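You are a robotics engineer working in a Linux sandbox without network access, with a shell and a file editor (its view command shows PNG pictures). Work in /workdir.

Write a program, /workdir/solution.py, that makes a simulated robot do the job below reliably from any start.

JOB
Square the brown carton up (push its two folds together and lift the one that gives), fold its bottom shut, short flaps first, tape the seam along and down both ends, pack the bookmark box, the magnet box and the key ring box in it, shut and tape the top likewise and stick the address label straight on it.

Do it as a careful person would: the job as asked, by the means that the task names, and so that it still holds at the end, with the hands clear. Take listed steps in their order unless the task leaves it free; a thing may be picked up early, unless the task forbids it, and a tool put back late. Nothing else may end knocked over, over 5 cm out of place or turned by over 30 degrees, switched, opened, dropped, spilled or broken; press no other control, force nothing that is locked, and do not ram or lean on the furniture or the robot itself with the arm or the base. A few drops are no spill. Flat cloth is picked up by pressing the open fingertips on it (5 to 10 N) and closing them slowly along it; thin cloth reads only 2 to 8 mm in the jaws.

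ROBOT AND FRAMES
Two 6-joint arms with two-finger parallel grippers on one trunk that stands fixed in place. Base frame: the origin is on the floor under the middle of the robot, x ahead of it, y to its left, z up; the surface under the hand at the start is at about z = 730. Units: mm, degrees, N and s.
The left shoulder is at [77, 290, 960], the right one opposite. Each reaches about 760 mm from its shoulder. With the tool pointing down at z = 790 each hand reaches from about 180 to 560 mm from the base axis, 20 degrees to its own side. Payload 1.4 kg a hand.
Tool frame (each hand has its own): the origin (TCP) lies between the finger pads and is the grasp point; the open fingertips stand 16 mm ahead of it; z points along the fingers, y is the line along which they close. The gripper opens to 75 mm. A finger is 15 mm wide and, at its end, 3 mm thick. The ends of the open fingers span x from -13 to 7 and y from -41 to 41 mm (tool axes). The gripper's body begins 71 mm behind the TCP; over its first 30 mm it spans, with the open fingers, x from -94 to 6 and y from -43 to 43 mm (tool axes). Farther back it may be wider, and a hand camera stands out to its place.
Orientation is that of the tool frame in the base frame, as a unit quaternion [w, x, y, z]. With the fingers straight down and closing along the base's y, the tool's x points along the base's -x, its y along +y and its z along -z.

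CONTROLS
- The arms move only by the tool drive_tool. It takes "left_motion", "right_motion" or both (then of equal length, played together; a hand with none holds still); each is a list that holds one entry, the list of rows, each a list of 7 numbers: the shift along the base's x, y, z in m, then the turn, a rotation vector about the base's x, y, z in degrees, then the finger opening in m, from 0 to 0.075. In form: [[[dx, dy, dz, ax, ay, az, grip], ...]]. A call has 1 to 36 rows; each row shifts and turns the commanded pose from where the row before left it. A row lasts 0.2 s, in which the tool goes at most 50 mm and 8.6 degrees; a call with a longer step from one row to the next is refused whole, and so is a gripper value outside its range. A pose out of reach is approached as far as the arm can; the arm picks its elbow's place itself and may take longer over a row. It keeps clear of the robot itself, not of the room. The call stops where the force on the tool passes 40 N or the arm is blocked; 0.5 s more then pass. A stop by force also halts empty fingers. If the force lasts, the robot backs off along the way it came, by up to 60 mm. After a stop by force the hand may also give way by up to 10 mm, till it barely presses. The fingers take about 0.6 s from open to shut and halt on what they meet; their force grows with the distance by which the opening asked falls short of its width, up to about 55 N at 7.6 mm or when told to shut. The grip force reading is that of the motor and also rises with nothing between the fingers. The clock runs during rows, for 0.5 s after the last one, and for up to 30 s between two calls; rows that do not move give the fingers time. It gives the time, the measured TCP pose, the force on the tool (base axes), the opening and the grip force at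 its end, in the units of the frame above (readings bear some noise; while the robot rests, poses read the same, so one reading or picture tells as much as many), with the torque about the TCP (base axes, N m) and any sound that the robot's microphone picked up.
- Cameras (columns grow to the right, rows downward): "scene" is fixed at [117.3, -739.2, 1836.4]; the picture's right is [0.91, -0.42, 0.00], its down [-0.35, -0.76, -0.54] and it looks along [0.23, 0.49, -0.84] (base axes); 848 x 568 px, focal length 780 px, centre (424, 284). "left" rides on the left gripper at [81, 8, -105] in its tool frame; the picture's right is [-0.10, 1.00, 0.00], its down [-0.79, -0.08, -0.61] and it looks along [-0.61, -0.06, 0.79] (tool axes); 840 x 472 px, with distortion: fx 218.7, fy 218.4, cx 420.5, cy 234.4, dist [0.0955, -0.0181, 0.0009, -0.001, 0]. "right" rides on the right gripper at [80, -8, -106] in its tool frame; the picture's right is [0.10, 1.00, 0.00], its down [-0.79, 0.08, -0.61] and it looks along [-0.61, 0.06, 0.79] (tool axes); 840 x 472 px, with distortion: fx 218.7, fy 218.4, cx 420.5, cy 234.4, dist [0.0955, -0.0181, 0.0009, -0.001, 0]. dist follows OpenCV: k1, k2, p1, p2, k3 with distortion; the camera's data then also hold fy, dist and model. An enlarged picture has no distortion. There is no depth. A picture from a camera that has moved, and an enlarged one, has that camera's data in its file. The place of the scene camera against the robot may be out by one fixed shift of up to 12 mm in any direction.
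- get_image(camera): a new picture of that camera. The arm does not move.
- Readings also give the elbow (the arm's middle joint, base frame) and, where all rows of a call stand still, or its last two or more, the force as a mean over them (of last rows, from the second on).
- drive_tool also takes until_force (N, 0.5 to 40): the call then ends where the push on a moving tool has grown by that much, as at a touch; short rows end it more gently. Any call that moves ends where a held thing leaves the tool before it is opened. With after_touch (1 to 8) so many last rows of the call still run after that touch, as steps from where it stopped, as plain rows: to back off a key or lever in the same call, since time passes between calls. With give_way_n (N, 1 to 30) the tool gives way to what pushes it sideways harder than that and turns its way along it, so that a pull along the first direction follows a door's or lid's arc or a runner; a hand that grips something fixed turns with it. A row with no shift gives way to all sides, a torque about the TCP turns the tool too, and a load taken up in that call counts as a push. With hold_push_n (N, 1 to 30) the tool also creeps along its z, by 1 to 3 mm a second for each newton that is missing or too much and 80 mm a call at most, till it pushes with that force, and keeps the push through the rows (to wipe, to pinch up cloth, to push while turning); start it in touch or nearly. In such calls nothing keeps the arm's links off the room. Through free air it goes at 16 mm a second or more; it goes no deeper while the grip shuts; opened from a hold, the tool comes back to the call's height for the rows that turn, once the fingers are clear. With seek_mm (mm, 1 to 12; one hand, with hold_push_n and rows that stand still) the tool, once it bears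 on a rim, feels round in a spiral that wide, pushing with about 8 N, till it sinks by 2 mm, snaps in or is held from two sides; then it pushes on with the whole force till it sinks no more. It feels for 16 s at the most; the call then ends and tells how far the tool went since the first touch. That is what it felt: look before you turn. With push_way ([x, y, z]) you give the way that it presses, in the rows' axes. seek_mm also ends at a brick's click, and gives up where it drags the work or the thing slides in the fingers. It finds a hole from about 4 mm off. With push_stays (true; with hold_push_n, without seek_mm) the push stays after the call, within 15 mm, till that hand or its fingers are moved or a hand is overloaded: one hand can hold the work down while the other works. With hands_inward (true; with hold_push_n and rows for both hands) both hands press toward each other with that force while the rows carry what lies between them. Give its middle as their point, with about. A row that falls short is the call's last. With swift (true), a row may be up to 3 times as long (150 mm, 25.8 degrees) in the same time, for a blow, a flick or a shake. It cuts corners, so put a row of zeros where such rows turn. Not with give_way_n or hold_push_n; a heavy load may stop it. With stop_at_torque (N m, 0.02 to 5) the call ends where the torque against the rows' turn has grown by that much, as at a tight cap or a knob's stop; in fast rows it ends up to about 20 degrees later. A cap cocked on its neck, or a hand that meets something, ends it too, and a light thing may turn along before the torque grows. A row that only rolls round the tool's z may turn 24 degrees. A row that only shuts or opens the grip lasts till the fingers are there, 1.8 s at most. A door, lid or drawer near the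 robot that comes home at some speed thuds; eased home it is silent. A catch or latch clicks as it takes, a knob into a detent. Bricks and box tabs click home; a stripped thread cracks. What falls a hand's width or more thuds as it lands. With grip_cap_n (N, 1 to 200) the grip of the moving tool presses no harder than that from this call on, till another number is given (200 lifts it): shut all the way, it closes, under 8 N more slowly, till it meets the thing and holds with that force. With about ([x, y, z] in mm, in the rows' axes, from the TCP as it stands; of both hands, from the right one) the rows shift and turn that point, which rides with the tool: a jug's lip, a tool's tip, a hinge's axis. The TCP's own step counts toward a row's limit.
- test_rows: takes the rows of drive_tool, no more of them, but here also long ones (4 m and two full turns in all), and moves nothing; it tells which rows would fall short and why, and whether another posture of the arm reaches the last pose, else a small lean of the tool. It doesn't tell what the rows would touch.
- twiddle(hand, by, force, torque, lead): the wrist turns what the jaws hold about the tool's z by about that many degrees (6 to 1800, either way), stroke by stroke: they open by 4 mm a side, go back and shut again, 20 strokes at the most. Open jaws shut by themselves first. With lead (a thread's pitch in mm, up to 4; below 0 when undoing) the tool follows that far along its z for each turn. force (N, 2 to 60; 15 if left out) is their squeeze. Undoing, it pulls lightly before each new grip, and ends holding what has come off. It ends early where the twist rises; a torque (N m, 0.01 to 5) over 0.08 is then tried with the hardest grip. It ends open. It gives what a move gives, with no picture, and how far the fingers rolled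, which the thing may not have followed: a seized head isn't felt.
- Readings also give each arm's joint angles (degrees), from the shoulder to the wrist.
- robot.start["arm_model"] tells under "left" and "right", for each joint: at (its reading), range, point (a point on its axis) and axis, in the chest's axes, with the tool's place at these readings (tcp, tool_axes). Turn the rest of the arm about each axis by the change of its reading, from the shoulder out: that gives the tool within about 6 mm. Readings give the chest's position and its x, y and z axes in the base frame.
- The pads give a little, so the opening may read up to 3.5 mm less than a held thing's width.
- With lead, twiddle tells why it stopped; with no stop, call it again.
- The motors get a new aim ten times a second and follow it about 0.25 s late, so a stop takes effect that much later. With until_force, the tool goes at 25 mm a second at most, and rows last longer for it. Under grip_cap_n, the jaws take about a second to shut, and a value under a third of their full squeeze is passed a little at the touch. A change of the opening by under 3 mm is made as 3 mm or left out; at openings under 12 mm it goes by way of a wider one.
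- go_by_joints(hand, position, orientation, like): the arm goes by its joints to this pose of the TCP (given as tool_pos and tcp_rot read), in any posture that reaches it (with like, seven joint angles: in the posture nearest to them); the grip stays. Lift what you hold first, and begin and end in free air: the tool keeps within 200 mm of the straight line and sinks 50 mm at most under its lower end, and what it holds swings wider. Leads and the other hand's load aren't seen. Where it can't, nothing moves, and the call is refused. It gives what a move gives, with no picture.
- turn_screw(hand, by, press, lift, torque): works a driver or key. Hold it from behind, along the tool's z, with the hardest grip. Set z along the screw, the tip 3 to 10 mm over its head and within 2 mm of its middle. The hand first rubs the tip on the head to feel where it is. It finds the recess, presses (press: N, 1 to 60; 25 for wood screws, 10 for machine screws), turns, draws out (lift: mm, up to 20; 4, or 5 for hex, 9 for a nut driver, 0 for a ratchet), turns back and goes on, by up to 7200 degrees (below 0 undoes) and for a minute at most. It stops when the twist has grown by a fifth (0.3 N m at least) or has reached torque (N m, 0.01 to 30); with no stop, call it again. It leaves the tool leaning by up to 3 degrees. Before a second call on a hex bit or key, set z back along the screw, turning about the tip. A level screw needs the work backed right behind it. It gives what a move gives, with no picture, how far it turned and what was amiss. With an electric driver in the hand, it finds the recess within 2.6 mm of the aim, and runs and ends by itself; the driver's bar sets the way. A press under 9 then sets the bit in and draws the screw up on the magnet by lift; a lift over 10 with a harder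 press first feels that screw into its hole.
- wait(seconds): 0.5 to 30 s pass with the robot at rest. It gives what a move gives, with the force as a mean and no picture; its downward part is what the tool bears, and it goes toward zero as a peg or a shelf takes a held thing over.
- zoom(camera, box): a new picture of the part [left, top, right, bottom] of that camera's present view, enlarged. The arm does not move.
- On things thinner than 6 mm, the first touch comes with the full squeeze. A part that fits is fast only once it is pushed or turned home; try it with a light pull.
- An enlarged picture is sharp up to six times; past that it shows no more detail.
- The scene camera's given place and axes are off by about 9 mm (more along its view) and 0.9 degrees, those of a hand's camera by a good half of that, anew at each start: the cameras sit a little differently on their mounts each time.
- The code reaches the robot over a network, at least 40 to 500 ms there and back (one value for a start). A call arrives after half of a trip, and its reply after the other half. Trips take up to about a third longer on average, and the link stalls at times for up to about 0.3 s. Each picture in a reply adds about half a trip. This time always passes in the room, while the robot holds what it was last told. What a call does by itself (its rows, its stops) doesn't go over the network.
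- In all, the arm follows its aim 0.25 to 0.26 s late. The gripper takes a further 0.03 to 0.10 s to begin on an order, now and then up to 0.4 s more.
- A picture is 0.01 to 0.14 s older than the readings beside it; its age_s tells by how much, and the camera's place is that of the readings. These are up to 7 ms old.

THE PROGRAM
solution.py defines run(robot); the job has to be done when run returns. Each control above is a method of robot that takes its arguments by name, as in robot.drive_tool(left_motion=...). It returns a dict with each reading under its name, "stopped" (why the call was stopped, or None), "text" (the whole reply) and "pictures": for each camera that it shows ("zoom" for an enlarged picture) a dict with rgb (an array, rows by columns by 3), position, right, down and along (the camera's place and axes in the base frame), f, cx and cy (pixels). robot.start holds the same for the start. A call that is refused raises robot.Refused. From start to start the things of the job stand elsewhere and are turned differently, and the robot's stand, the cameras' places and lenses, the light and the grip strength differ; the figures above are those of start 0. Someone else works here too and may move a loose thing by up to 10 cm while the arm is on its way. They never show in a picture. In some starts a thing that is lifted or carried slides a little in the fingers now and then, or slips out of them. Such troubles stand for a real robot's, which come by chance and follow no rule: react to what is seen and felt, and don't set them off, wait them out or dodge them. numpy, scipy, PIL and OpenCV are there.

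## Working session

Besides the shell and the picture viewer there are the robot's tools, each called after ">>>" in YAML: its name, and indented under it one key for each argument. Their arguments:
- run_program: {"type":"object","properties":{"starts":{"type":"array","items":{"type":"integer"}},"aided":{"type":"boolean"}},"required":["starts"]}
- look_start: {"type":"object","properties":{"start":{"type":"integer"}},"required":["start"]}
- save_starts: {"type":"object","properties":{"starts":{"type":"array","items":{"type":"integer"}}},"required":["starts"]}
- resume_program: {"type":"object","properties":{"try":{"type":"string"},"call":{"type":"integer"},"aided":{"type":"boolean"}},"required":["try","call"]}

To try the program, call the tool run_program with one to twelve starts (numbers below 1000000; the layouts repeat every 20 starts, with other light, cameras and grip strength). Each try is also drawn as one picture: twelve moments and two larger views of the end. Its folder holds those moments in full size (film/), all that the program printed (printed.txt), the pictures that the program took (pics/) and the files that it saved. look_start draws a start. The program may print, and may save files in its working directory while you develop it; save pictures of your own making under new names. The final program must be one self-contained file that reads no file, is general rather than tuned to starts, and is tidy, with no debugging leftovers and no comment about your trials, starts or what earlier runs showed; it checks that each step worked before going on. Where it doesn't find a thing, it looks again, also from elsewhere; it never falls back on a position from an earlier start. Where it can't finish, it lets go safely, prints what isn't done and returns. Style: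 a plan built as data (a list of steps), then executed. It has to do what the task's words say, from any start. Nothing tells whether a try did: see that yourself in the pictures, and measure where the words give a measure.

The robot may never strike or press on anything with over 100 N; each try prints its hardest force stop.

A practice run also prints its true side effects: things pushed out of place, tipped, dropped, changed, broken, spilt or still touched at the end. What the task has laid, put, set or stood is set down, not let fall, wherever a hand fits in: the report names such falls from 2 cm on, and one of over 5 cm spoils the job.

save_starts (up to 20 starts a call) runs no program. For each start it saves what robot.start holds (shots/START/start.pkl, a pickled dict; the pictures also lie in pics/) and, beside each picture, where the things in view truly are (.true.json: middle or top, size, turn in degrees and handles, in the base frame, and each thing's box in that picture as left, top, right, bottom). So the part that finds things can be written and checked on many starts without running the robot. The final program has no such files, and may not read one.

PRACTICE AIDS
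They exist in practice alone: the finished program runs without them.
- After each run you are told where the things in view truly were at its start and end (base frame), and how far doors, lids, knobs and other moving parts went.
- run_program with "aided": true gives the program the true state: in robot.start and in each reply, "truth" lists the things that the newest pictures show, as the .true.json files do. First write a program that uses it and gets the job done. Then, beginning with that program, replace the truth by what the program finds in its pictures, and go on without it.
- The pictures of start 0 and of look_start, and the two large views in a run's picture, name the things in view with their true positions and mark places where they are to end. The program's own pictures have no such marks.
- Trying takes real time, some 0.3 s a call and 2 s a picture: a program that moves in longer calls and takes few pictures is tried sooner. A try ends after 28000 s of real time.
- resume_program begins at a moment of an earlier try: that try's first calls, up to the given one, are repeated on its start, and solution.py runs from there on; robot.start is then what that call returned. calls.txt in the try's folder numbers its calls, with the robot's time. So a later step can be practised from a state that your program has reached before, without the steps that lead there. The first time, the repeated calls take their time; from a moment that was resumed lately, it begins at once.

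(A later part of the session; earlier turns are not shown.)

```bash
cd /workdir/fin; cat b_rig.py
```

```text
# ---------------------------------------------------------------- the arms

NO_PUSH = vec(0, 0, 0)
FINGER = np.array([[x, 1.5 + (16 - z) * 0.13, z, 1.5 + (16 - z) * 0.13] for z in (14, 7, -2, -13, -27, -44, -63)
                   for x in np.linspace(4, -11 - (16 - z) * 0.9, 3 + (16 - z) // 20)])
GRIPPER = np.array([[x, y, -86, 17] for x in (-80, -56, -32, -8) for y in (-29, 0, 29)]
                   + [[-2, y, -68, 12] for y in (-24, 0, 24)]
                   + [[-44, 0, -122, 34], [0, 0, -118, 14], [30, 0, -118, 14], [58, 0, -116, 14]], float)
TOOL_BALLS, ARM_BALLS = 2 * len(FINGER) + len(GRIPPER) + 1, 16
ARMS_APART = 20  # what the robot itself wants between its arms, beyond their bulk
SLIGHT = (7, 3)  # by so many mm and degrees a row may fall short
REACH_PER_DEGREE = vec(9, 9, 6, 4.5, 3.2, 2.2)
PLATE_FRONT, PLATE_Z = 161, (796, 860)  # the plate on which the arms stand
ROBOT_BODY = [spanning((-160, -420, PLATE_Z[0]), (PLATE_FRONT, 420, PLATE_Z[1])), spanning((-80, -45, 850), (10, 45, 1900)),
              spanning((-140, -150, 0), (95, 150, 800)), *(spanning((10, y - 50, 850), (112, y + 50, 980)) for y in (300, -300))]
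OWN_BODY = stacked(ROBOT_BODY)


@dataclass(frozen=True)
class Aim:
    """Where a hand is to be, and with what force it is to push there at a point of the tool."""
    tcp: np.ndarray
    rotation: np.ndarray
    grip: float
    push: np.ndarray = field(default_factory=NO_PUSH.copy)
    at: np.ndarray = field(default_factory=TIP.copy)

    @property
    def point(self):
        return self.tcp + self.rotation @ self.at

    def moved(self, shift):
        return replace(self, tcp=self.tcp + shift, push=NO_PUSH)

    def up(self, height):
        return self.moved(height * UP)

    def back(self, length):
        return self.moved(-length * self.rotation[:, 2])

    def gripping(self, grip):
        return replace(self, grip=grip)

    def pushing(self, force):
        return replace(self, push=np.asarray(force, float))

    def toward(self, other, share):
        def mix(a, b):
            return a + (b - a) * share
        rotation = spin(turn_of(other.rotation @ self.rotation.T) * share) @ self.rotation
        return Aim(mix(self.tcp, other.tcp), rotation, other.grip, mix(self.push, other.push), mix(self.at, other.at))


def tip_at(point, rotation, grip=0.0, at=TIP):
    return Aim(point - rotation @ at, rotation, grip, at=at)


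def balls(hand, links, grip, cargo=None):
    """The bulk of an arm, as rows of x, y, z and radius."""
    finger = FINGER + (0, grip / 2, 0, 0)
    tool = [finger, finger * (1, -1, 1, 1), GRIPPER, [[84, 8 * SIDE[hand], -110, 22]]]
    tool = np.vstack(tool if cargo is None else tool + [cargo.bulk])
    tool[:, :3] = tool[:, :3] @ links.rotation.T + links.tcp
    _, shoulder, elbow, forearm_end, wrist, _ = links.points
    along, motor = links.frames[2][:, 0], links.frames[3][:, 2]
    arm = [(*wrist, 35), (*(wrist + 60 * motor), 40), (*((wrist + forearm_end) / 2 + 20 * motor), 32), (*elbow, 58)]
    arm += [(*(forearm_end - d * along), 38 if d in (0, 240) else 34) for d in range(0, 241, 40)]
    arm += [(*(shoulder + (elbow - shoulder) * share), 42) for share in (0, 0.2, 0.4, 0.6, 0.8)]
    return np.vstack([tool, arm])


def apart(a, b):
    return (cdist(a[:, :3], b[:, :3]) - a[:, 3:] - b[:, 3]).min()


class Arm:
    """One arm: its model, what it was last told, and what it holds."""

    def __init__(self, hand, start):
        picture = start["pictures"][hand]
        self.hand, self.reading = hand, start
        tcp, rotation = self.sent = self.read_pose()
        facing = axes(np.array(picture["along"]), np.array(picture["right"]))
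        self.model = ArmModel(hand, rotation.T @ (picture["position"] - tcp), rotation.T @ facing)
        self.trim = np.zeros(6)
        self.cargo = None  # what it holds, in the tool frame
        self.aim = Aim(tcp, rotation, 75.0)
        self.aim = self.here()

    def read(self, name):
        return self.reading[f"{self.hand}_{name}"]

    def read_pose(self):
        w, x, y, z = self.read("tcp_rot")
        return vec(*self.read("tool_pos")), Rotation.from_quat([x, y, z, w]).as_matrix()

    def read_joints(self):
        return vec(*self.read("joint angles"))[[0, 1, 3, 4, 5, 6]]

    def loaded_joints(self):
        """The joints as read, less what the links bend under the load and the push."""
        q = self.read_joints()
        return q - self.model.flex * self.torques(q, self.aim)

    def joints(self):
        q = self.loaded_joints()
        return q + self.model.error(q)

    def pose(self, q=None):
        return self.model.links(self.joints() if q is None else q)[3:]

    def here(self):
        """The aim that asks for nothing but the present pose."""
        return Aim(*self.pose(), self.aim.grip, at=self.aim.at)

    def gap(self):
        return float(np.clip(self.read("finger_gap"), 0, 75))

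    def bulk(self, q=None, grip=None):
        links = self.model.links(self.joints() if q is None else q)
        return balls(self.hand, links, self.gap() if grip is None else grip, self.cargo)

    def room(self, q, grip, own, solids, give=0.0):
        """The distance of the arm's bulk from the solids, and from the robot's body as the robot reckons it from the command."""
        least = (gaps(own[:-5, :3], solids) - own[:-5, 3]).min()
        if not np.any(give) and (gaps(own[:-5, :3], OWN_BODY) - own[:-5, 3]).min() > 50:
            return least
        read = balls(self.hand, chain(self.hand, q - self.model.error(q) + give), grip)[:-5]
        return min(least, (gaps(read[:, :3], OWN_BODY) - read[:, 3]).min() - 2)

    def solve(self, aim):
        """True joint angles for an aim, and how many degrees they stay off the limits; 3 mm of reach count as one."""
        q, spare = self.model.inverse(aim.tcp, aim.rotation)
        if q is None:
            return None, spare / 3
        q_read = q - self.model.offsets
        return q, min((q_read - LIMITS[:, 0]).min(), (LIMITS[:, 1] - q_read).min(), spare / 3)

    def freedom(self, aim):
        """Above zero where neither the joints' limits nor the robot's own body keep the hand from an aim."""
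        q, margin = self.solve(aim)
        return margin if q is None else min(margin, self.room(q, aim.grip, self.bulk(q, aim.grip), OWN_BODY) - 4)

    def torques(self, q, aim):
        """What the joints have to bear for the load and the push."""
        links = self.model.links(q)
        torque = joint_torques(links, aim.point, aim.push)
        if self.cargo is not None:
            torque += joint_torques(links, self.cargo.carried(aim).at(*self.cargo.balance), self.cargo.weight * UP)
        return torque

    def give(self, q, aim):
        """How far joints and links give under the load and the push."""
        return self.torques(q, aim) * (np.degrees(1 / STIFFNESS) + self.model.flex)

    def command(self, aim):
        """The pose to ask for, so that the hand truly gets to the aim."""
        q, margin = self.solve(aim)
        if margin < -4:
            raise Trouble(f"the {self.hand} hand can't reach {aim.tcp.round()}")
        return forward(self.hand, q - self.model.error(q) + self.trim + self.give(q, aim))

    def correct(self, share, blocked=NO_PUSH):
        """Trims the command by a share of what the hand is off, except along a blocked direction."""
        aim = self.aim.moved(blocked * np.dot(self.here().point - self.aim.point, blocked))
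        wanted = self.solve(aim)[0]
        if wanted is not None:
            self.trim = self.trim + share * (wanted - self.joints())


class Rig:
    """Moves the arms in true coordinates, round the things that stand in the room."""

    def __init__(self, robot):
        self.robot = robot
        self.arms = {hand: Arm(hand, robot.start) for hand in HANDS}
        self.things = {}
        self.heard = []
        self.random = np.random.default_rng(0)

    def __getitem__(self, hand):
        return self.arms[hand]

    def solids(self, *without, extra=()):
        standing = [b for name, thing in self.things.items() if name not in without for b in thing.blocks()]
        return stacked(ROBOT_BODY + standing + list(extra))

    def take_reading(self, reply):
        for arm in self.arms.values():
            arm.reading = {name: value for name, value in reply.items() if name.startswith(arm.hand + "_")}
        self.heard += re.findall(r"[a-z]+", " ".join(re.findall(r"heard: (.*)", reply["text"])))

    # -- straight moves

    def send(self, tracks, **options):
        """Plays equally long lists of aims. Gives the reason for a stop, if any."""
        poses = {hand: [self[hand].sent] + [self[hand].command(aim) for aim in track] for hand, track in tracks.items()}
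        count = len(next(iter(tracks.values())))
        plan = []
        for i in range(count):
            ends = {hand: (Aim(*poses[hand][i], 0), Aim(*poses[hand][i + 1], tracks[hand][i].grip)) for hand in tracks}
            parts = max(rows_between(a, b, 49, 8.5) for a, b in ends.values())
            plan += [(i, {hand: a.toward(b, (k + 1) / parts) for hand, (a, b) in ends.items()}) for k in range(parts)]
        for first in range(0, len(plan), 36):
            batch = plan[first:first + 36]
            lines = {hand: [Aim(*self[hand].sent, 0)] + [row[hand] for _, row in batch] for hand in tracks}
            motions = {f"{hand}_motion": [[row_of(a, b) for a, b in zip(line, line[1:])]]
                       for hand, line in lines.items()}
            reply = self.robot.drive_tool(**motions, **options)
            self.take_reading(reply)
            stop = reply["stopped"] or next((line for line in reply["text"].splitlines() if "out of reach" in line), None)
            shorts = np.array(re.findall(r"\(row (\d+):.*?short by ([0-9.]+) mm and ([0-9.]+) degrees", reply["text"]), float)
            slight = not reply["stopped"] and len(shorts) and (shorts[:, 1:] <= SLIGHT).all()
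            played = int(shorts[0, 0]) if slight else len(batch)
            reached = batch[played - 1][0]
            for hand, line in lines.items():
                self.book(self[hand], line[:played + 1], tracks[hand][reached],
                          stop if not slight or f"{hand} hand" in stop else None)
                self[hand].aim = tracks[hand][reached] if slight else self[hand].aim
            if slight:
                return (self.send({hand: track[reached + 1:] for hand, track in tracks.items()}, **options)
                        if reached + 1 < count else None)
            if stop:
                for hand in set(HANDS) - set(tracks):
                    self[hand].sent = self[hand].read_pose()
                return stop
        return None

    def brace(self, hand):
        """A stop slackens the idle hand too: this takes its push or its load up again."""
        if any(self[hand].aim.push) or self[hand].cargo is not None:
            self.send({hand: [self[hand].aim]})

    @staticmethod
    def book(arm, line, aim, stop):
        """Notes where a call has left the commanded pose."""
        if not stop:
            arm.sent, arm.aim = (line[-1].tcp, line[-1].rotation), aim
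            return
        arm.sent = arm.read_pose()
        if "on the row's line" in stop:
            spots = [a.toward(b, share) for a, b in zip(line, line[1:]) for share in np.linspace(0, 1, 11)]
            nearest = min(spots, key=lambda spot: norm(spot.tcp - arm.sent[0]))
            arm.sent = nearest.tcp, nearest.rotation
        short = re.match(rf"{arm.hand} hand out of reach.*\(row (\d+):.* short by ([0-9.]+) mm", stop)
        if short and norm(arm.sent[0] - line[int(short[1])].tcp) > float(short[2]) + 6:  # it leans on something
            last, before = line[int(short[1])], line[int(short[1]) - 1]
            reached = last.toward(before, min(1, float(short[2]) / max(norm(last.tcp - before.tcp), 1)))
            arm.sent = reached.tcp, reached.rotation
        arm.aim = aim
        arm.aim = arm.here()

    def move(self, *steps, speed=25, turn=7, touch=None, loose=False, **options):
        """Goes straight through the steps, each a dict of aims by hand; speed and turn are per row.

        With touch (N) it ends at a touch and tells whether there was one. With loose, it goes on
        when something that lay between the fingers leaves them.
        """
        latest = {hand: self[hand].aim for step in steps for hand in step}
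        tracks = {hand: [] for hand in latest}
        for step in steps:
            goal = {**latest, **step}
            count = max(rows_between(latest[hand], goal[hand], speed, turn) for hand in goal)
            for hand in goal:
                tracks[hand] += [latest[hand].toward(goal[hand], (i + 1) / count) for i in range(count)]
            latest = goal
        if touch:
            options["until_force"] = touch
        stop, idle = self.send(tracks, **options), set(HANDS) - set(tracks)
        while stop and loose and "left the tool" in stop:
            for hand in idle:
                self.brace(hand)
            done = int(np.argmin(sum(cdist([self[hand].aim.tcp], [aim.tcp for aim in track])[0]
                                     for hand, track in tracks.items())))
            done = min(done + 1, len(next(iter(tracks.values()))) - 1)
            tracks = {hand: track[done:] for hand, track in tracks.items()}
            stop = self.send(tracks, **options)
        if stop and not (touch and "as much as was asked" in stop):
            raise Trouble(stop.split(";")[0])
        for hand in idle if stop else ():
            self.brace(hand)
        return bool(stop)

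    def grip(self, hands, opening, force=200):
        """Opens or shuts the fingers where they are."""
        step = {hand: self[hand].aim.gripping(opening) for hand in hands}
        self.move(step, loose=True, grip_cap_n=force)

    def settle(self, *hands):
        """Makes up for friction in the joints, until the hands are at their aims."""
        for _ in range(2):
            off = [hand for hand in hands if rows_between(self[hand].here(), self[hand].aim, 1.2, 0.7) > 1]
            if not off:
                return
            for hand in off:
                self[hand].correct(0.85)
            self.move({hand: self[hand].aim for hand in off})

    def feel_down(self, hand, depth, force=4):
        """Lowers the hand to a touch and gives the aim there."""
        if not self.move({hand: self[hand].aim.up(-depth)}, speed=4, touch=force):
            raise Trouble(f"the {hand} hand found nothing under it")
        return self[hand].aim

    # -- moves through free air

    def clearance(self, hand, q, grip, solids, other):
        own = self[hand].bulk(q, grip)
        return min(self[hand].room(q, grip, own, solids), apart(own, other) - ARMS_APART)

    def ease(self, moments, without=(), floor=-math.inf):
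        """The least margin over some moments, in mm to anything; a degree to a joint's limit counts as 3.

        A moment is a dict of aims by hand. Under "at" it may have a thing that the fingertips work on:
        to that and to the table, the fingers may come the nearer the nearer their tips are. Under
        "cargo" it may have what the hands hold, by hand.
        """
        least, solved = math.inf, []
        for moment in moments:
            joints = {}
            for hand in moment.keys() & HANDS:
                joints[hand], margin = self[hand].solve(moment[hand])
                least = min(least, 3 * margin if margin > 0 else margin - 200)
                if least <= floor or joints[hand] is None:
                    return least
            solved.append((moment, joints))
        solids, table = self.solids("table", *without), self.things["table"].blocks()
        for moment, joints in solved:
            worked, bulks = stacked(table + (moment["at"].blocks() if "at" in moment else [])), []
            for hand, q in joints.items():
                aim, cargo = moment[hand], moment.get("cargo", {}).get(hand)
                own = balls(hand, self[hand].model.links(q), aim.grip, cargo)
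                depth = np.linalg.norm(((own[:, :3] - aim.tcp) @ aim.rotation - TIP)[:, ::2], axis=1)
                depth[TOOL_BALLS:len(own) - ARM_BALLS] = 0
                close = (gaps(own[:, :3], worked).min(0) - own[:, 3]) * np.maximum(1, 90 / np.maximum(depth, 1))
                give = self[hand].give(q, aim) if any(aim.push) else 0.0
                least = min(least, close[depth > 26].min(), self[hand].room(q, aim.grip, own, solids, give))
                bulks.append(balls(hand, self[hand].model.links(q + give), aim.grip, cargo) if any(aim.push) else own)
            for a, b in itertools.permutations(bulks, 2):
                least = min(least, apart(a, b), apart(a[-ARM_BALLS:], b) - ARMS_APART)
            if least <= floor:
                break
        return least

    def route(self, hand, goal, solids, other, distance, room=28.0):
        """Joint angles of a way that keeps clear of everything and ends at that distance from the other arm, or None."""
        arm = self[hand]
        low, high = LIMITS.T + arm.model.offsets + [[1], [-1]]
        first, (last, margin) = np.clip(arm.joints(), low, high), arm.solve(goal)
        grip = max(goal.grip, arm.gap())
        if margin < -1 or apart(arm.bulk(last, grip), other) < distance:
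            return None
        ends = [(q, self.clearance(hand, q, grip, solids, other) - 3) for q in (first, last)]
        ahead = min(100, outreach(first) - 20, outreach(last) - 20)

        def free(a, b):
            count = math.ceil(span(a, b) / 18)
            for i in self.random.permutation(count):
                q = a + (b - a) * (i + 1) / count
                needed = min(room, *(least + 0.08 * span(q, end) for end, least in ends))
                if outreach(q) < ahead or self.clearance(hand, q, grip, solids, other) < needed:
                    return False
            return True

        def sample(spread):
            q = first + (last - first) * self.random.random() + spread * (self.random.normal(size=6) * 20 - (0, 12, 0, 0, 0, 0))
            return np.clip(q, np.maximum(low, (-95, -60, 25, -88, 2, -118)), np.minimum(high, (100, 90, 165, 88, 178, 118)))

        return connect(first, last, free, sample)

    def travel(self, goals, without=(), speed=42):
        """Takes the hands to their goals through free air, one after the other."""
        solids = self.solids(*without)
        for order in itertools.permutations(goals):
            bulks, routes = {hand: self[hand].bulk() for hand in HANDS}, {}
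            for hand in order:
                routes[hand] = self.route(hand, goals[hand], solids, bulks[OTHER[hand]], 0 if hand == order[-1] else 45)
                if routes[hand] is None:
                    break
                bulks[hand] = self[hand].bulk(routes[hand][-1], goals[hand].grip)
            else:
                for hand, route in routes.items():
                    self.follow(hand, route, goals[hand], speed)
                return
        raise Blocked(f"no free way for the {' and '.join(goals)} hand")

    def follow(self, hand, route, goal, speed):
        arm, track = self[hand], []
        for a, b in zip(route, route[1:]):
            spots = [Aim(*arm.pose(a + (b - a) * share), goal.grip) for share in np.linspace(0, 1, 9)]
            count = math.ceil(sum(max(norm(u.tcp - v.tcp) / speed, norm(turn_of(u.rotation @ v.rotation.T)) * 5.4 / speed)
                                  for u, v in zip(spots, spots[1:])) + 1e-6)
            track += [Aim(*arm.pose(a + (b - a) * (i + 1) / count), goal.grip) for i in range(count)]
            track.append(track[-1])
        track[-1] = goal
        arm.trim = np.zeros(6)
        shutting = len(track) // 2 * (goal.grip < arm.gap() - 25)  # the robot checks a call with the fingers as they are
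        for part in filter(None, (track[:shutting], track[shutting:])):
            stop = self.send({hand: part})
            if stop:
                raise (Blocked if "the other arm" in stop else Trouble)(stop.split(";")[0])
        if arm.cargo is None and rows_between(Aim(*arm.sent, 0), Aim(*arm.read_pose(), 0), 3, 1.5) > 1:
            arm.sent = arm.read_pose()
            self.move({hand: goal})


def rows_between(a, b, speed, turn):
    angle = norm(turn_of(b.rotation @ a.rotation.T))
    return max(1, math.ceil(max(norm(b.tcp - a.tcp) / speed, angle / turn) - 1e-6))


def row_of(a, b):
    return [*((b.tcp - a.tcp) / 1000).tolist(), *turn_of(b.rotation @ a.rotation.T).tolist(), float(b.grip) / 1000]


def span(a, b):
    """Roughly how far an arm sweeps between two sets of joint angles (mm)."""
    return norm((a - b) * REACH_PER_DEGREE)


def connect(first, last, free, sample, tries=500):
    """Grows a tree of free moves from each end until they meet, then cuts the corners."""
    if free(first, last):
        return [first, last]
    trees = [[first]], [[last]]

    def nearest(tree, q):
        return min(tree, key=lambda branch: span(branch[-1], q))

    for attempt in range(tries):
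        side, q = attempt % 2, sample(min(2.0, 0.4 + attempt / 100))
        branch = nearest(trees[side], q)
        q = branch[-1] + (q - branch[-1]) * min(1, (120 if attempt % 4 > 1 else 400) / max(span(q, branch[-1]), 1))
        if not free(branch[-1], q):
            continue
        trees[side].append(branch + [q])
        rest = nearest(trees[1 - side], q)
        if free(q, rest[-1]):
            way = branch + [q] + rest[::-1]
            way, short, i = way[::-1] if side else way, [first], 0
            while i < len(way) - 1:
                i = next(j for j in range(len(way) - 1, i, -1) if j == i + 1 or free(way[i], way[j]))
                short.append(way[i])
            return short
    return None
```

>>> run_program:
  starts: [602,606]
  aided: true

```text
start 602: the program ran to its end; ended at 1130 s after 597 calls; force stops 0; side effects: none; picture: runs/118_start602/film.png
truly, at the start (base frame, mm): brown carton middle [471.0, -127.0, 732.0], turned -101.0 degrees; bookmark box middle [405.0, 201.0, 742.0], turned -27.0 degrees; brown carton inside top [427.0, -119.0, 813.0], turned -101.0 degrees; magnet box middle [498.0, 89.0, 746.0], turned 7.0 degrees; key ring box middle [310.0, 8.0, 744.0], turned -177.0 degrees; address label middle [671.0, 44.0, 805.0], turned -61.0 degrees; brown carton back bottom flap middle [352.0, -267.0, 741.0], turned to 0.0 degrees (shut 90.0, open 0.0); brown carton right bottom flap middle [350.0, -298.0, 735.0], turned to -0.0 degrees (shut 90.0, open 0.0); brown carton back wall middle [441.0, -284.0, 741.0], turned to 178.0 degrees (shut 90.0, open 0.0); brown carton front bottom flap middle [381.0, -110.0, 732.0], turned to 0.0 degrees (shut 90.0, open 0.0); brown carton left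 bottom flap middle [391.0, -81.0, 738.0], turned to 0.0 degrees (shut 90.0, open 0.0); brown carton right wall middle [436.0, -314.0, 735.0], turned to 2.0 degrees (shut 90.0, open 0.0); brown carton left wall middle [477.0, -97.0, 738.0], turned to 2.0 degrees (shut 90.0, open 0.0); brown carton back top flap middle [531.0, -301.0, 741.0], turned to 0.0 degrees (shut 90.0, open 0.0); brown carton right top flap middle [522.0, -330.0, 735.0], turned to -0.0 degrees (shut 90.0, open 0.0); brown carton front top flap middle [561.0, -144.0, 732.0], turned to 0.0 degrees (shut 90.0, open 0.0)
truly, at the end (base frame, mm): brown carton middle [458.0, -72.0, 782.0], turned -90.0 degrees; bookmark box middle [345.0, -79.0, 749.0], turned 90.0 degrees; magnet box middle [419.0, -117.0, 753.0], turned -90.0 degrees; key ring box middle [417.0, -10.0, 751.0], turned -89.0 degrees; address label middle [671.0, 44.0, 805.0], turned -61.0 degrees; brown carton left top flap middle [378.0, -1.0, 843.0], turned to 70.5 degrees (shut 90.0, open 0.0); brown carton right top flap middle [375.0, -148.0, 842.0], turned to 71.2 degrees (shut 90.0, open 0.0); brown carton front top flap middle [458.0, -72.0, 874.0], turned to 1.0 degrees (shut 90.0, open 0.0); brown carton back top flap middle [295.0, -78.0, 874.0], turned to 0.2 degrees (shut 90.0, open 0.0); brown carton left wall middle [376.0, 37.0, 782.0], turned to 87.8 degrees (shut 90.0, open 0.0); brown carton right wall middle [376.0, -187.0, 782.0], turned to 87.8 degrees (shut 90.0, open 0.0); brown carton back wall middle [295.0, -78.0, 782.0], turned to 92.2 degrees (shut 90.0, open 0.0); brown carton left bottom flap middle [378.0, -4.0, 735.0], turned to 89.8 degrees (shut 90.0, open 0.0); brown carton right bottom flap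 middle [375.0, -146.0, 735.0], turned to 89.8 degrees (shut 90.0, open 0.0); brown carton back bottom flap middle [335.0, -78.0, 732.0], turned to 90.1 degrees (shut 90.0, open 0.0); label feeder middle [694.0, 57.0, 767.0], turned -61.0 degrees
truly, parts that move: brown carton back bottom flap turns from 90 (shut) to 0 (open) degrees: 0 at the start, -7.7 to 90.3 on the way, 90.1 at the end; brown carton right bottom flap turns from 90 (shut) to 0 (open) degrees: -0 at the start, -0 to 137.4 on the way, 89.8 at the end; brown carton back wall turns from 90 (shut) to 0 (open) degrees: 178 at the start, 49.5 to 178 on the way, 92.2 at the end; brown carton front bottom flap turns from 90 (shut) to 0 (open) degrees: 0 at the start, 0 to 90.3 on the way, 90.1 at the end; brown carton left bottom flap turns from 90 (shut) to 0 (open) degrees: 0 at the start, 0 to 134.2 on the way, 89.8 at the end; brown carton right wall turns from 90 (shut) to 0 (open) degrees: 2 at the start, 2 to 130.5 on the way, 87.8 at the end; brown carton left wall turns from 90 (shut) to 0 (open) degrees: 2 at the start, 2 to 130.5 on the way, 87.8 at the end; brown carton back top flap turns from 90 (shut) to 0 (open) degrees: 0 at the start, -8.4 to 2.7 on the way, 0.2 at the end

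start 606: the program ran to its end; ended at 1068 s after 604 calls; force stops 0; side effects: none; picture: runs/118_start606/film.png
truly, at the start (base frame, mm): brown carton middle [291.0, -191.0, 732.0], turned -95.0 degrees; bookmark box middle [311.0, 157.0, 742.0], turned -92.0 degrees; brown carton inside top [246.0, -187.0, 813.0], turned -95.0 degrees; magnet box middle [414.0, 61.0, 746.0], turned -60.0 degrees; key ring box middle [244.0, 4.0, 744.0], turned 1.0 degrees; address label middle [529.0, 66.0, 805.0], turned -96.0 degrees; brown carton left top flap middle [381.0, -169.0, 738.0], turned to 0.0 degrees (shut 90.0, open 0.0); brown carton left wall middle [294.0, -161.0, 738.0], turned to 2.0 degrees (shut 90.0, open 0.0); brown carton front top flap middle [382.0, -200.0, 732.0], turned to 0.0 degrees (shut 90.0, open 0.0); brown carton left bottom flap middle [207.0, -153.0, 738.0], turned to 0.0 degrees (shut 90.0, open 0.0); brown carton front bottom flap middle [200.0, -183.0, 732.0], turned to 0.0 degrees (shut 90.0, open 0.0); brown carton back top flap middle [367.0, -359.0, 741.0], turned to 0.0 degrees (shut 90.0, open 0.0); brown carton back wall middle [276.0, -350.0, 741.0], turned to 178.0 degrees (shut 90.0, open 0.0); brown carton right top flap middle [360.0, -388.0, 735.0], turned to -0.0 degrees (shut 90.0, open 0.0); brown carton right wall middle [273.0, -381.0, 735.0], turned to 2.0 degrees (shut 90.0, open 0.0); brown carton back bottom flap middle [185.0, -342.0, 741.0], turned to 0.0 degrees (shut 90.0, open 0.0)
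truly, at the end (base frame, mm): brown carton middle [461.0, -65.0, 782.0], turned -83.0 degrees; bookmark box middle [349.0, -82.0, 749.0], turned 95.0 degrees; magnet box middle [422.0, -116.0, 753.0], turned -82.0 degrees; key ring box middle [412.0, -17.0, 751.0], turned 96.0 degrees; address label middle [529.0, 66.0, 805.0], turned -96.0 degrees; brown carton left top flap middle [373.0, -4.0, 843.0], turned to 69.6 degrees (shut 90.0, open 0.0); brown carton right top flap middle [387.0, -150.0, 842.0], turned to 71.4 degrees (shut 90.0, open 0.0); brown carton front top flap middle [461.0, -65.0, 874.0], turned to 0.3 degrees (shut 90.0, open 0.0); brown carton back top flap middle [299.0, -90.0, 874.0], turned to -0.6 degrees (shut 90.0, open 0.0); brown carton left wall middle [367.0, 34.0, 782.0], turned to 87.6 degrees (shut 90.0, open 0.0); brown carton right wall middle [393.0, -189.0, 782.0], turned to 87.6 degrees (shut 90.0, open 0.0); brown carton back wall middle [299.0, -90.0, 782.0], turned to 92.4 degrees (shut 90.0, open 0.0); brown carton left bottom flap middle [373.0, -7.0, 735.0], turned to 89.8 degrees (shut 90.0, open 0.0); brown carton right bottom flap middle [387.0, -148.0, 735.0], turned to 89.8 degrees (shut 90.0, open 0.0); label feeder middle [555.0, 63.0, 767.0], turned -96.0 degrees; leaflet middle [630.0, -271.0, 863.0], turned -98.0 degrees
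truly, parts that move: brown carton left top flap turns from 90 (shut) to 0 (open) degrees: 0 at the start, -1.5 to 134.6 on the way, 69.6 at the end; brown carton left wall turns from 90 (shut) to 0 (open) degrees: 2 at the start, 2 to 131.1 on the way, 87.6 at the end; brown carton front top flap turns from 90 (shut) to 0 (open) degrees: 0 at the start, -0.7 to 1.4 on the way, 0.3 at the end; brown carton left bottom flap turns from 90 (shut) to 0 (open) degrees: 0 at the start, 0 to 133.8 on the way, 89.8 at the end; brown carton front bottom flap turns from 90 (shut) to 0 (open) degrees: 0 at the start, -1.5 to 90.3 on the way, 90.1 at the end; brown carton back top flap turns from 90 (shut) to 0 (open) degrees: 0 at the start, -7 to 2.6 on the way, -0.6 at the end; brown carton back wall turns from 90 (shut) to 0 (open) degrees: 178 at the start, 48.9 to 178 on the way, 92.4 at the end; brown carton right top flap turns from 90 (shut) to 0 (open) degrees: -0 at the start, -1 to 136.7 on the way, 71.4 at the end
```

```bash
cd /workdir/dev; ./S 118 | cut -c1-220; W=170 ./T 118_start606 3 | head -60; grep -n "^==" ../runs/118_start602/log.txt | grep done | tail -9; cat pv.py
```

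```text
118_start602: last step 17 done cpu 106 rej 13
    Trying to pack the magnet box: stopped in row 6 (left hand): the held thing left the tool.
118_start606: last step 17 done cpu 96 rej 2
    Trying to set the boxes aside: stopped in row 4 (left hand): the held thing left the tool.
    About to fold the bottom's long flaps: the carton has moved.
    Trying to pack the magnet box: something stopped the magnet box on its way into the carton.
== 3 square the carton up
  see carton p39 m0.81/2576 [281,-271,738] y-5 err[-2,0,2]~2 sh3 fl[0,0,0,0] 
#149 drag/m L[291,-157,768] F[1,0,1] g0 R[270,-386,768] F[0,0,0] g0 
#152 drag/f L[291,-157,742] F[0,0,3] g0  >>  9: the force on the tool changed by as much as was asked
#153 drag/f R[274,-386,743] F[0,-1,2] g0 c[284,-271,737] w2 b:0,0,0,0 t:0,0,0,0 >>  8: the force on the tool changed by as much as was asked
#154 drag/m L[373,-143,738] F[-5,0,12] g0 d[4,20,-13] R[320,-368,742] F[-6,-3,17] g0 d[30,6,-4] c[344,-258,736] w2 b:0,0,0,0
#155 drag/m L[395,-132,738] F[-2,-3,10] g0 d[-6,18,-12] R[369,-360,743] F[-4,0,9] g0 d[13,3,-1] c[381,-248,736] w2 b:0,0,0,0
#156 drag/m L[393,-133,739] F[-1,1,8] g0 d[-11,17,-12] R[368,-361,743] F[-2,0,9] g0 d[3,0,-2] 
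#157 drag/m L[391,-135,784] F[0,-1,0] g0 R[356,-363,786] F[-1,0,-1] g0 c[380,-249,736] w2 b:0,0,0,0
  see carton p41 m0.76/2656 [377,-250,738] y-8 err[-4,-1,2]~2 sh3 fl[0,0,0,0] 
  see carton p43 m0.86/2032 [386,-250,737] y-10 err[5,-1,1]~5 sh3 fl[0,0,0,0] 
#165 set_stop/m L[405,-48,747] F[-1,1,0] g0 
#167 set_stop/f L[404,-51,733] F[0,1,1] g0  >>  6: the force on the tool changed by as much as was asked
#168 set_stop/m L[405,-51,734] F[0,0,-2] g0 
#169 set_stop/m L[404,-61,732] F[-2,3,3] g0 c[380,-250,736] w2 b:0,0,0,0 t:0,0,0,0 >>  6: the force on the tool changed by as much as was asked
#170 set_stop/m L[406,-52,735] F[0,-1,-1] g0 
#171 set_stop/m L[403,-62,734] F[-1,1,0] g0 
#172 catch_folds/m R[354,-442,755] F[0,1,1] g26 c[380,-250,737] w2 b:0,0,0,0
#174 catch_folds/f R[355,-440,741] F[-1,-2,1] g26  >>  6: the force on the tool changed by as much as was asked
#175 catch_folds/m L[404,-62,734] F[1,1,0] g0 R[356,-440,746] F[0,-1,0] g26 c[380,-251,736] w2 b:0,0,0,0
#178 catch_folds/m L[402,-65,734] F[0,8,4] g0 d[-10,-12,6] R[357,-425,754] F[-1,-9,-1] g26 d[-4,20,13] c[382,-250,738] w2 b:0,0,0,0
#179 catch_folds/m L[401,-67,736] F[2,14,2] g0 d[-17,-29,22] R[356,-422,757] F[-1,-15,1] g27 d[-7,38,28] c[382,-250,740] w4 b:0,0,0,0
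#180 push_folds/m L[401,-67,736] F[2,15,2] g0 d[-17,-29,22] R[358,-420,776] F[-1,-14,0] g27 d[-8,39,28] c[382,-250,749] w11 b:0,0,0,0
#181 push_folds/m L[400,-66,735] F[0,14,4] g0 d[-13,-22,16] R[362,-412,807] F[-3,-13,3] g27 d[-9,31,20] c[384,-245,765] w23 b:0,0,0,0
#182 push_folds/m L[400,-64,733] F[2,8,3] g0 d[-10,-15,10] R[364,-398,835] F[-2,-8,3] g26 d[-7,21,12] c[386,-236,779] w34 b:0,0,0,0
#183 push_folds/m L[400,-63,732] F[0,7,5] g0 d[-8,-9,4] R[368,-377,861] F[0,-6,2] g26 c[387,-226,792] w47 b:0,0,0,0
#184 push_folds/m L[400,-63,732] F[1,5,5] g0 d[-6,-5,1] R[370,-353,880] F[1,-4,2] g26 c[388,-214,802] w59 b:0,0,0,0
#185 push_folds/m L[401,-62,732] F[-2,6,6] g0 d[-6,-2,-2] R[372,-328,893] F[0,-3,1] g26 c[390,-201,809] w69 b:0,0,0,0
#186 push_folds/m L[400,-62,732] F[0,2,3] g0 R[377,-302,901] F[1,-3,1] g26 c[391,-188,813] w79 b:0,0,0,0
#187 push_folds/m L[401,-62,732] F[-3,3,5] g0 R[381,-273,904] F[1,-3,0] g26 c[394,-173,815] w90 b:0,0,0,0
#188 push_folds/m L[403,-62,733] F[-4,4,4] g0 d[1,0,1] R[380,-274,901] F[0,-2,14] g25 d[-11,-7,-13] 
#189 push_folds/m L[407,-41,736] F[1,-1,-1] g0 c[394,-173,814] w90 b:0,0,0,0
#190 push_folds/m L[396,69,904] F[1,0,0] g0 
#191 push_folds/m R[384,-240,898] F[2,0,8] g26 d[-9,-9,-14] c[396,-156,812] w102 b:0,0,0,0
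#192 push_folds/m R[388,-212,890] F[0,1,6] g26 c[398,-141,807] w113 b:0,0,0,0
#193 push_folds/m R[393,-187,879] F[0,0,4] g26 c[398,-130,801] w123 b:0,0,0,0
#194 push_folds/m R[398,-168,865] F[0,0,1] g26 c[400,-120,794] w131 b:0,0,0,0
#195 push_folds/m R[395,-200,886] F[0,0,2] g26 c[398,-135,804] w118 b:0,0,0,0
#196 push_folds/m R[390,-241,901] F[1,0,3] g26 c[396,-156,812] w102 b:0,0,0,0
#197 push_folds/m R[383,-284,903] F[-1,0,4] g26 c[394,-178,814] w86 b:0,0,0,0
#198 push_folds/m R[373,-340,887] F[0,1,1] g26 c[390,-206,806] w64 b:0,0,0,0
#199 push_folds/m R[363,-388,882] F[-1,2,1] g26 c[389,-208,804] w62 b:0,0,0,0
#200 push_folds/m L[396,69,943] F[0,0,0] g0 R[366,-369,945] F[0,0,0] g26 
  see carton p44 m0.94/1232 [387,-209,805] y-7 err[-1,0,1]~1 sh64 fl[0,0,0,0] 
== 3 done call 203 cpu 14
317:== 9 done call 327 cpu 1
383:== 10 done call 391 cpu 32
405:== 11 done call 412 cpu 2
422:== 12 done call 427 cpu 1
462:== 13 done call 465 cpu 2
527:== 14 done call 527 cpu 5
571:== 15 done call 569 cpu 2
584:== 16 done call 582 cpu 2
598:== 17 done call 597 cpu 3
"""pv.py RUN_startN n1 n2 ... : raw pictures by file number"""
import sys,glob,cv2,numpy as np
I=[]
for n in sys.argv[2:]:
    f=glob.glob(f'/workdir/runs/{sys.argv[1]}/pics/{int(n):03d}_*.png')[0]; im=cv2.resize(cv2.imread(f),(560,315),interpolation=cv2.INTER_AREA); cv2.putText(im,f.split('/')[-1],(3,14),0,.5,(255,255,255)); I.append(im)
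I+=[I[0]*0]*(-len(I)%3); cv2.imwrite('/workdir/w/a.png',np.vstack([np.hstack(I[k:k+3]) for k in range(0,len(I),3)]))
```

```bash
cd /workdir/runs/117_start602; awk '$4!="drive_tool"' calls.txt | awk '$1>380{printf "%s:%s:%s ",$1,$2,substr($4,1,4)}'; echo; ls pics | grep png | tail -110 | tr '\n' ' '; cd ../../fin; grep -n "class ArmModel" -B45 -A75 a_geometry.py | sed -n 1,135p
```

```text
387:705.7:get_ 389:711.5:get_ 395:722.5:wait 400:733.9:get_ 402:737.5:get_ 407:748.6:get_ 408:748.9:get_ 410:752.5:wait 415:767.1:get_ 420:780.1:wait 426:795.6:get_ 429:803.0:get_ 445:824.5:get_ 448:835.1:get_ 457:850.8:get_ 458:851.4:get_ 466:869.6:get_ 469:880.5:get_ 472:883.8:get_ 475:887.8:get_ 489:907.2:get_ 492:917.6:get_ 502:932.0:get_ 503:932.6:get_ 508:946.6:wait 518:962.4:get_ 521:967.4:get_ 531:982.0:get_ 532:982.5:get_ 540:1000.4:get_ 546:1011.7:get_ 547:1012.0:get_ 550:1020.2:get_ 556:1032.1:wait 561:1046.3:get_ 564:1053.0:get_ 578:1073.2:get_ 581:1083.8:get_ 589:1098.8:get_ 590:1099.3:get_ 599:1118.4:get_ 602:1126.8:wait 605:1132.0:get_ 610:1144.0:get_ 611:1144.3:get_ 613:1147.6:wait 619:1162.2:get_ 623:1173.3:wait 628:1186.7:get_ 633:1198.7:get_ 634:1199.0:get_ 636:1202.3:wait 641:1214.8:wait 645:1221.7:get_ 650:1233.9:get_ 651:1234.2:get_ 661:1250.2:get_ 662:1250.5:get_ 666:1261.8:get_ 669:1269.4:get_ 670:1269.9:get_ 679:1282.8:get_ 680:1283.2:get_ 685:1293.5:get_ 686:1293.8:get_ 690:1299.3:get_ 691:1299.6:get_ 693:1303.3:wait 700:1318.3:get_ 705:1329.1:get_ 706:1329.4:get_ 711:1335.9:get_ 712:1336.2:get_ 714:1339.9:wait 721:1354.8:get_ 726:1365.2:get_ 727:1365.5:get_ 731:1370.8:get_ 732:1371.2:get_ 734:1374.9:wait 741:1390.0:get_ 746:1400.1:get_ 747:1400.4:get_ 752:1406.6:get_ 753:1406.9:get_ 755:1410.7:wait 762:1425.8:get_ 768:1436.8:get_ 769:1437.1:get_ 774:1443.6:get_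 775:1443.9:get_ 777:1447.8:wait 784:1462.7:get_ 790:1473.9:get_ 791:1474.2:get_ 795:1479.7:get_ 796:1480.0:get_ 798:1484.3:wait 804:1498.2:get_ 810:1509.8:get_ 811:1510.1:get_ 816:1516.3:get_ 817:1516.6:get_ 819:1520.9:wait 824:1533.9:get_ 829:1544.1:get_ 830:1544.4:get_ 835:1550.8:get_ 836:1551.1:get_ 838:1554.8:wait 
300_right.png 302_right.png 304_right.png 314_left.png 315_right.png 373_left.png 376_right.png 378_right.png 384_left.png 385_right.png 395_left.png 396_right.png 399_left.png 400_right.png 408_left.png 409_right.png 413_left.png 414_right.png 432_left.png 434_left.png 446_right.png 448_right.png 453_left.png 454_right.png 461_right.png 473_right.png 476_left.png 493_left.png 496_right.png 505_right.png 506_right.png 515_right.png 518_left.png 521_left.png 524_left.png 539_left.png 542_right.png 552_right.png 553_right.png 569_right.png 572_right.png 582_right.png 583_right.png 591_right.png 598_left.png 599_right.png 602_left.png 613_right.png 616_left.png 631_left.png 634_right.png 642_right.png 643_right.png 653_right.png 659_right.png 664_left.png 665_right.png 673_right.png 683_right.png 688_left.png 689_right.png 700_right.png 705_left.png 706_right.png 717_left.png 718_right.png 722_right.png 725_left.png 726_right.png 735_left.png 736_right.png 741_left.png 742_right.png 746_left.png 747_right.png 757_right.png 762_left.png 763_right.png 768_left.png 769_right.png 778_right.png 783_left.png 784_right.png 788_left.png 789_right.png 799_right.png 804_left.png 805_right.png 810_left.png 811_right.png 820_right.png 826_left.png 827_right.png 832_left.png 833_right.png 843_right.png 849_left.png 850_right.png 854_left.png 855_right.png 863_right.png 869_left.png 870_right.png 875_left.png 876_right.png 884_right.png 889_left.png 890_right.png 895_left.png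 896_right.png 190-def outreach(q):
191-    """How far the wrist lies ahead of the shoulder's upright axis."""
192-    links = chain(LEFT, q)
193-    return (links.points[4] - links.points[0]) @ links.frames[0][:, 0]
194-
195-
196-def inverse(hand, tcp, rotation):
197-    """Joint angles for a pose (None well out of reach), and how much farther the arm would stretch (mm)."""
198-    s = -SIDE[hand]
199-    wrist = tcp - rotation @ (44, 0, 166.3) - SHOULDER[hand]
200-    swing = heading(wrist)
201-    wrist, z = rz(-swing) @ wrist, rz(-swing) @ rotation[:, 2]
202-    pitch = math.degrees(math.atan2(-z[2], z[0]))
203-    yaw = math.degrees(math.asin(min(1.0, max(-1.0, z[1]))))
204-    c, si = cos_sin(pitch)
205-    out, high = wrist[0] - 20 - 74 * c, wrist[2] + 74 * si
206-    upper, fore, span = 264, math.hypot(245, 60), math.hypot(out, high)
207-    spare = upper + fore - 0.5 - span
208-    if spare < -30:
209-        return None, spare
210-    c = max(-1.0, ((span + min(spare, 0)) ** 2 - upper ** 2 - fore ** 2) / (2 * upper * fore))
211-    bend = math.acos(c)
212-    q2 = math.degrees(math.atan2(out, high) - math.atan2(fore * math.sin(bend), upper + fore * c))
213-    q3 = math.degrees(bend + math.atan2(60, 245))
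214-    rest = (rz(swing) @ ry(pitch) @ rz(yaw)).T @ rotation[:, 1]
215-    return vec(s * swing, q2, q3, wrap(pitch - q2 - q3 + 90), 90 - s * yaw, s * heading(rest[1:])), spare
216-
217-
218-def joint_torques(links, point, force, joints=6):
219-    """What a force at a point of the arm does to the joints before it (N m)."""
220-    x, y, z = force
221-    torque = (links.axes * ((point - links.points) @ np.array([[0, -z, y], [z, 0, -x], [-y, x, 0]]))).sum(1) / 1000
222-    torque[joints:] = 0
223-    return torque
224-
225-
226-def weight_torques(hand, q):
227-    links = chain(hand, q)
228-    p = links.points
229-    parts = ((13, (p[1] + p[2]) / 2, 2), (9, (p[2] + p[3]) / 2, 3), (4.5, (p[3] + p[4]) / 2, 4),
230-             (4, p[4], 5), (7, links.tcp + links.rotation @ (-36, 0, -95), 6))
231-    return sum(joint_torques(links, point, -weight * UP, joints) for weight, point, joints in parts)
232-
233-
234-@dataclass
235:class ArmModel:
236-    """How an arm and its camera truly lie, against what is read."""
237-    hand: str
238-    mount_at: np.ndarray
239-    mount_axes: np.ndarray
240-    offsets: np.ndarray = field(default_factory=lambda: np.zeros(6))
241-    flex: np.ndarray = field(default_factory=lambda: vec(0, 0.07, 0.02, 0.4, 0.7, 0.1))
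242-    shift: np.ndarray = field(default_factory=lambda: np.zeros(3))
243-    tilt: np.ndarray = field(default_factory=lambda: ry(-0.9))
244-
245-    def links(self, q):
246-        return chain(self.hand, q, self.shift, self.tilt)
247-
248-    def inverse(self, tcp, rotation):
249-        shoulder = SHOULDER[self.hand]
250-        return inverse(self.hand, shoulder + (tcp - shoulder - self.shift) @ self.tilt, self.tilt.T @ rotation)
251-
252-    def error(self, q):
253-        return self.offsets + self.flex * weight_torques(self.hand, q)
254-
255-    def camera(self, q_read):
256-        tcp, rotation = self.links(q_read + self.error(q_read))[3:]
257-        return tcp + rotation @ self.mount_at, rotation @ self.mount_axes
```

```bash
cd /workdir/dev; python3 pv.py 117_start602 453 454 461 473 552 553 700 705 706 741 742 746 747 768 769; python3 - <<'E'
import json,glob,numpy as np
for f in sorted(glob.glob('/workdir/runs/117_start602/pics/*right.json'))[-62:]:
    j=json.load(open(f)); print(f[-14:-11],np.round(j['position']).astype(int).tolist(),np.round(j['along'],2).tolist(),end=' | ')
E
```

```text
385 [369, -272, 1070] [0.43, 0.06, -0.9] | 396 [336, -181, 1069] [0.42, 0.08, -0.9] | 400 [362, -189, 1071] [0.43, 0.07, -0.9] | 409 [334, -181, 1070] [0.42, 0.08, -0.91] | 414 [276, -239, 852] [0.9, 0.32, -0.29] | 446 [186, -278, 1114] [0.85, 0.21, -0.48] | 448 [128, -274, 1082] [0.8, 0.34, -0.49] | 454 [129, -263, 991] [0.38, -0.12, -0.92] | 461 [131, -270, 1080] [0.81, 0.33, -0.49] | 473 [132, -273, 1080] [0.81, 0.34, -0.47] | 496 [262, -1, 889] [0.81, 0.11, -0.58] | 505 [350, -280, 1039] [-0.59, 0.54, -0.6] | 506 [350, -280, 1039] [-0.59, 0.54, -0.6] | 515 [343, -280, 1026] [-0.58, 0.55, -0.61] | 542 [218, -1, 907] [0.8, 0.11, -0.59] | 552 [227, -166, 1050] [0.73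, -0.4, -0.55] | 553 [227, -166, 1050] [0.73, -0.4, -0.55] | 569 [110, -280, 1081] [0.81, 0.33, -0.49] | 572 [217, 0, 906] [0.8, 0.1, -0.59] | 582 [226, -181, 1048] [0.76, -0.36, -0.55] | 583 [226, -181, 1048] [0.76, -0.36, -0.55] | 591 [223, -178, 1040] [0.75, -0.36, -0.56] | 599 [116, -265, 991] [0.38, -0.14, -0.92] | 613 [120, -275, 1083] [0.81, 0.34, -0.49] | 634 [215, -48, 898] [0.73, 0.37, -0.57] | 642 [359, -269, 1052] [-0.48, 0.65, -0.6] | 643 [359, -269, 1052] [-0.48, 0.65, -0.6] | 653 [360, -270, 1035] [-0.5, 0.63, -0.6] | 659 [120, -275, 1082] [0.81, 0.34, -0.48] | 665 [118, -247, 991] [0.39, -0.12, -0.91] | 673 [122, -274, 1081] [0.81, 0.33, -0.48] | 683 [129, -270, 1082] [0.8, 0.35, -0.49] | 689 [96, -243, 976] [0.61, -0.14, -0.78] | 700 [128, -276, 1081] [0.81, 0.33, -0.48] | 706 [173, -224, 1000] [0.13, -0.14, -0.98] | 718 [231, -183, 1001] [0.12, -0.1, -0.99] | 722 [185, -227, 1081] [0.73, 0.48, -0.48] | 726 [293, -329, 986] [0.79, 0.57, -0.23] | 736 [216, -194, 980] [0.98, 0.08, -0.2] | 742 [360, -314, 1041] [0.2, 0.74, -0.64] | 747 [347, -303, 980] [0.21, 0.79, -0.58] | 757 [216, -177, 1080] [0.67, 0.57, -0.48] | 763 [356, -317, 1041] [0.2, 0.74, -0.64] | 769 [349, -302, 981] [0.19, 0.79, -0.59] | 778 [215, -179, 1081] [0.67, 0.57, -0.48] | 784 [357, -318, 1042] [0.2, 0.74, -0.65] | 789 [350, -301, 980] [0.18, 0.79, -0.59] | 799 [215, -176, 1081] [0.66, 0.58, -0.48] | 805 [360, -312, 1042] [0.19, 0.74, -0.64] | 811 [350, -298, 979] [0.18, 0.79, -0.58] | 820 [216, -174, 1080] [0.66, 0.58, -0.48] | 827 [356, -310, 1040] [0.2, 0.74, -0.64] | 833 [352, -295, 982] [0.17, 0.79, -0.58] | 843 [218, -174, 1081] [0.66, 0.58, -0.48] | 850 [358, -310, 1041] [0.19, 0.74, -0.64] | 855 [352, -294, 980] [0.17, 0.79, -0.58] | 863 [219, -174, 1081] [0.65, 0.58, -0.49] |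 870 [358, -310, 1040] [0.2, 0.74, -0.64] | 876 [351, -294, 981] [0.17, 0.8, -0.58] | 884 [219, -175, 1082] [0.66, 0.57, -0.49] | 890 [356, -307, 1042] [0.19, 0.74, -0.64] | 896 [348, -294, 980] [0.17, 0.79, -0.58] | 
```

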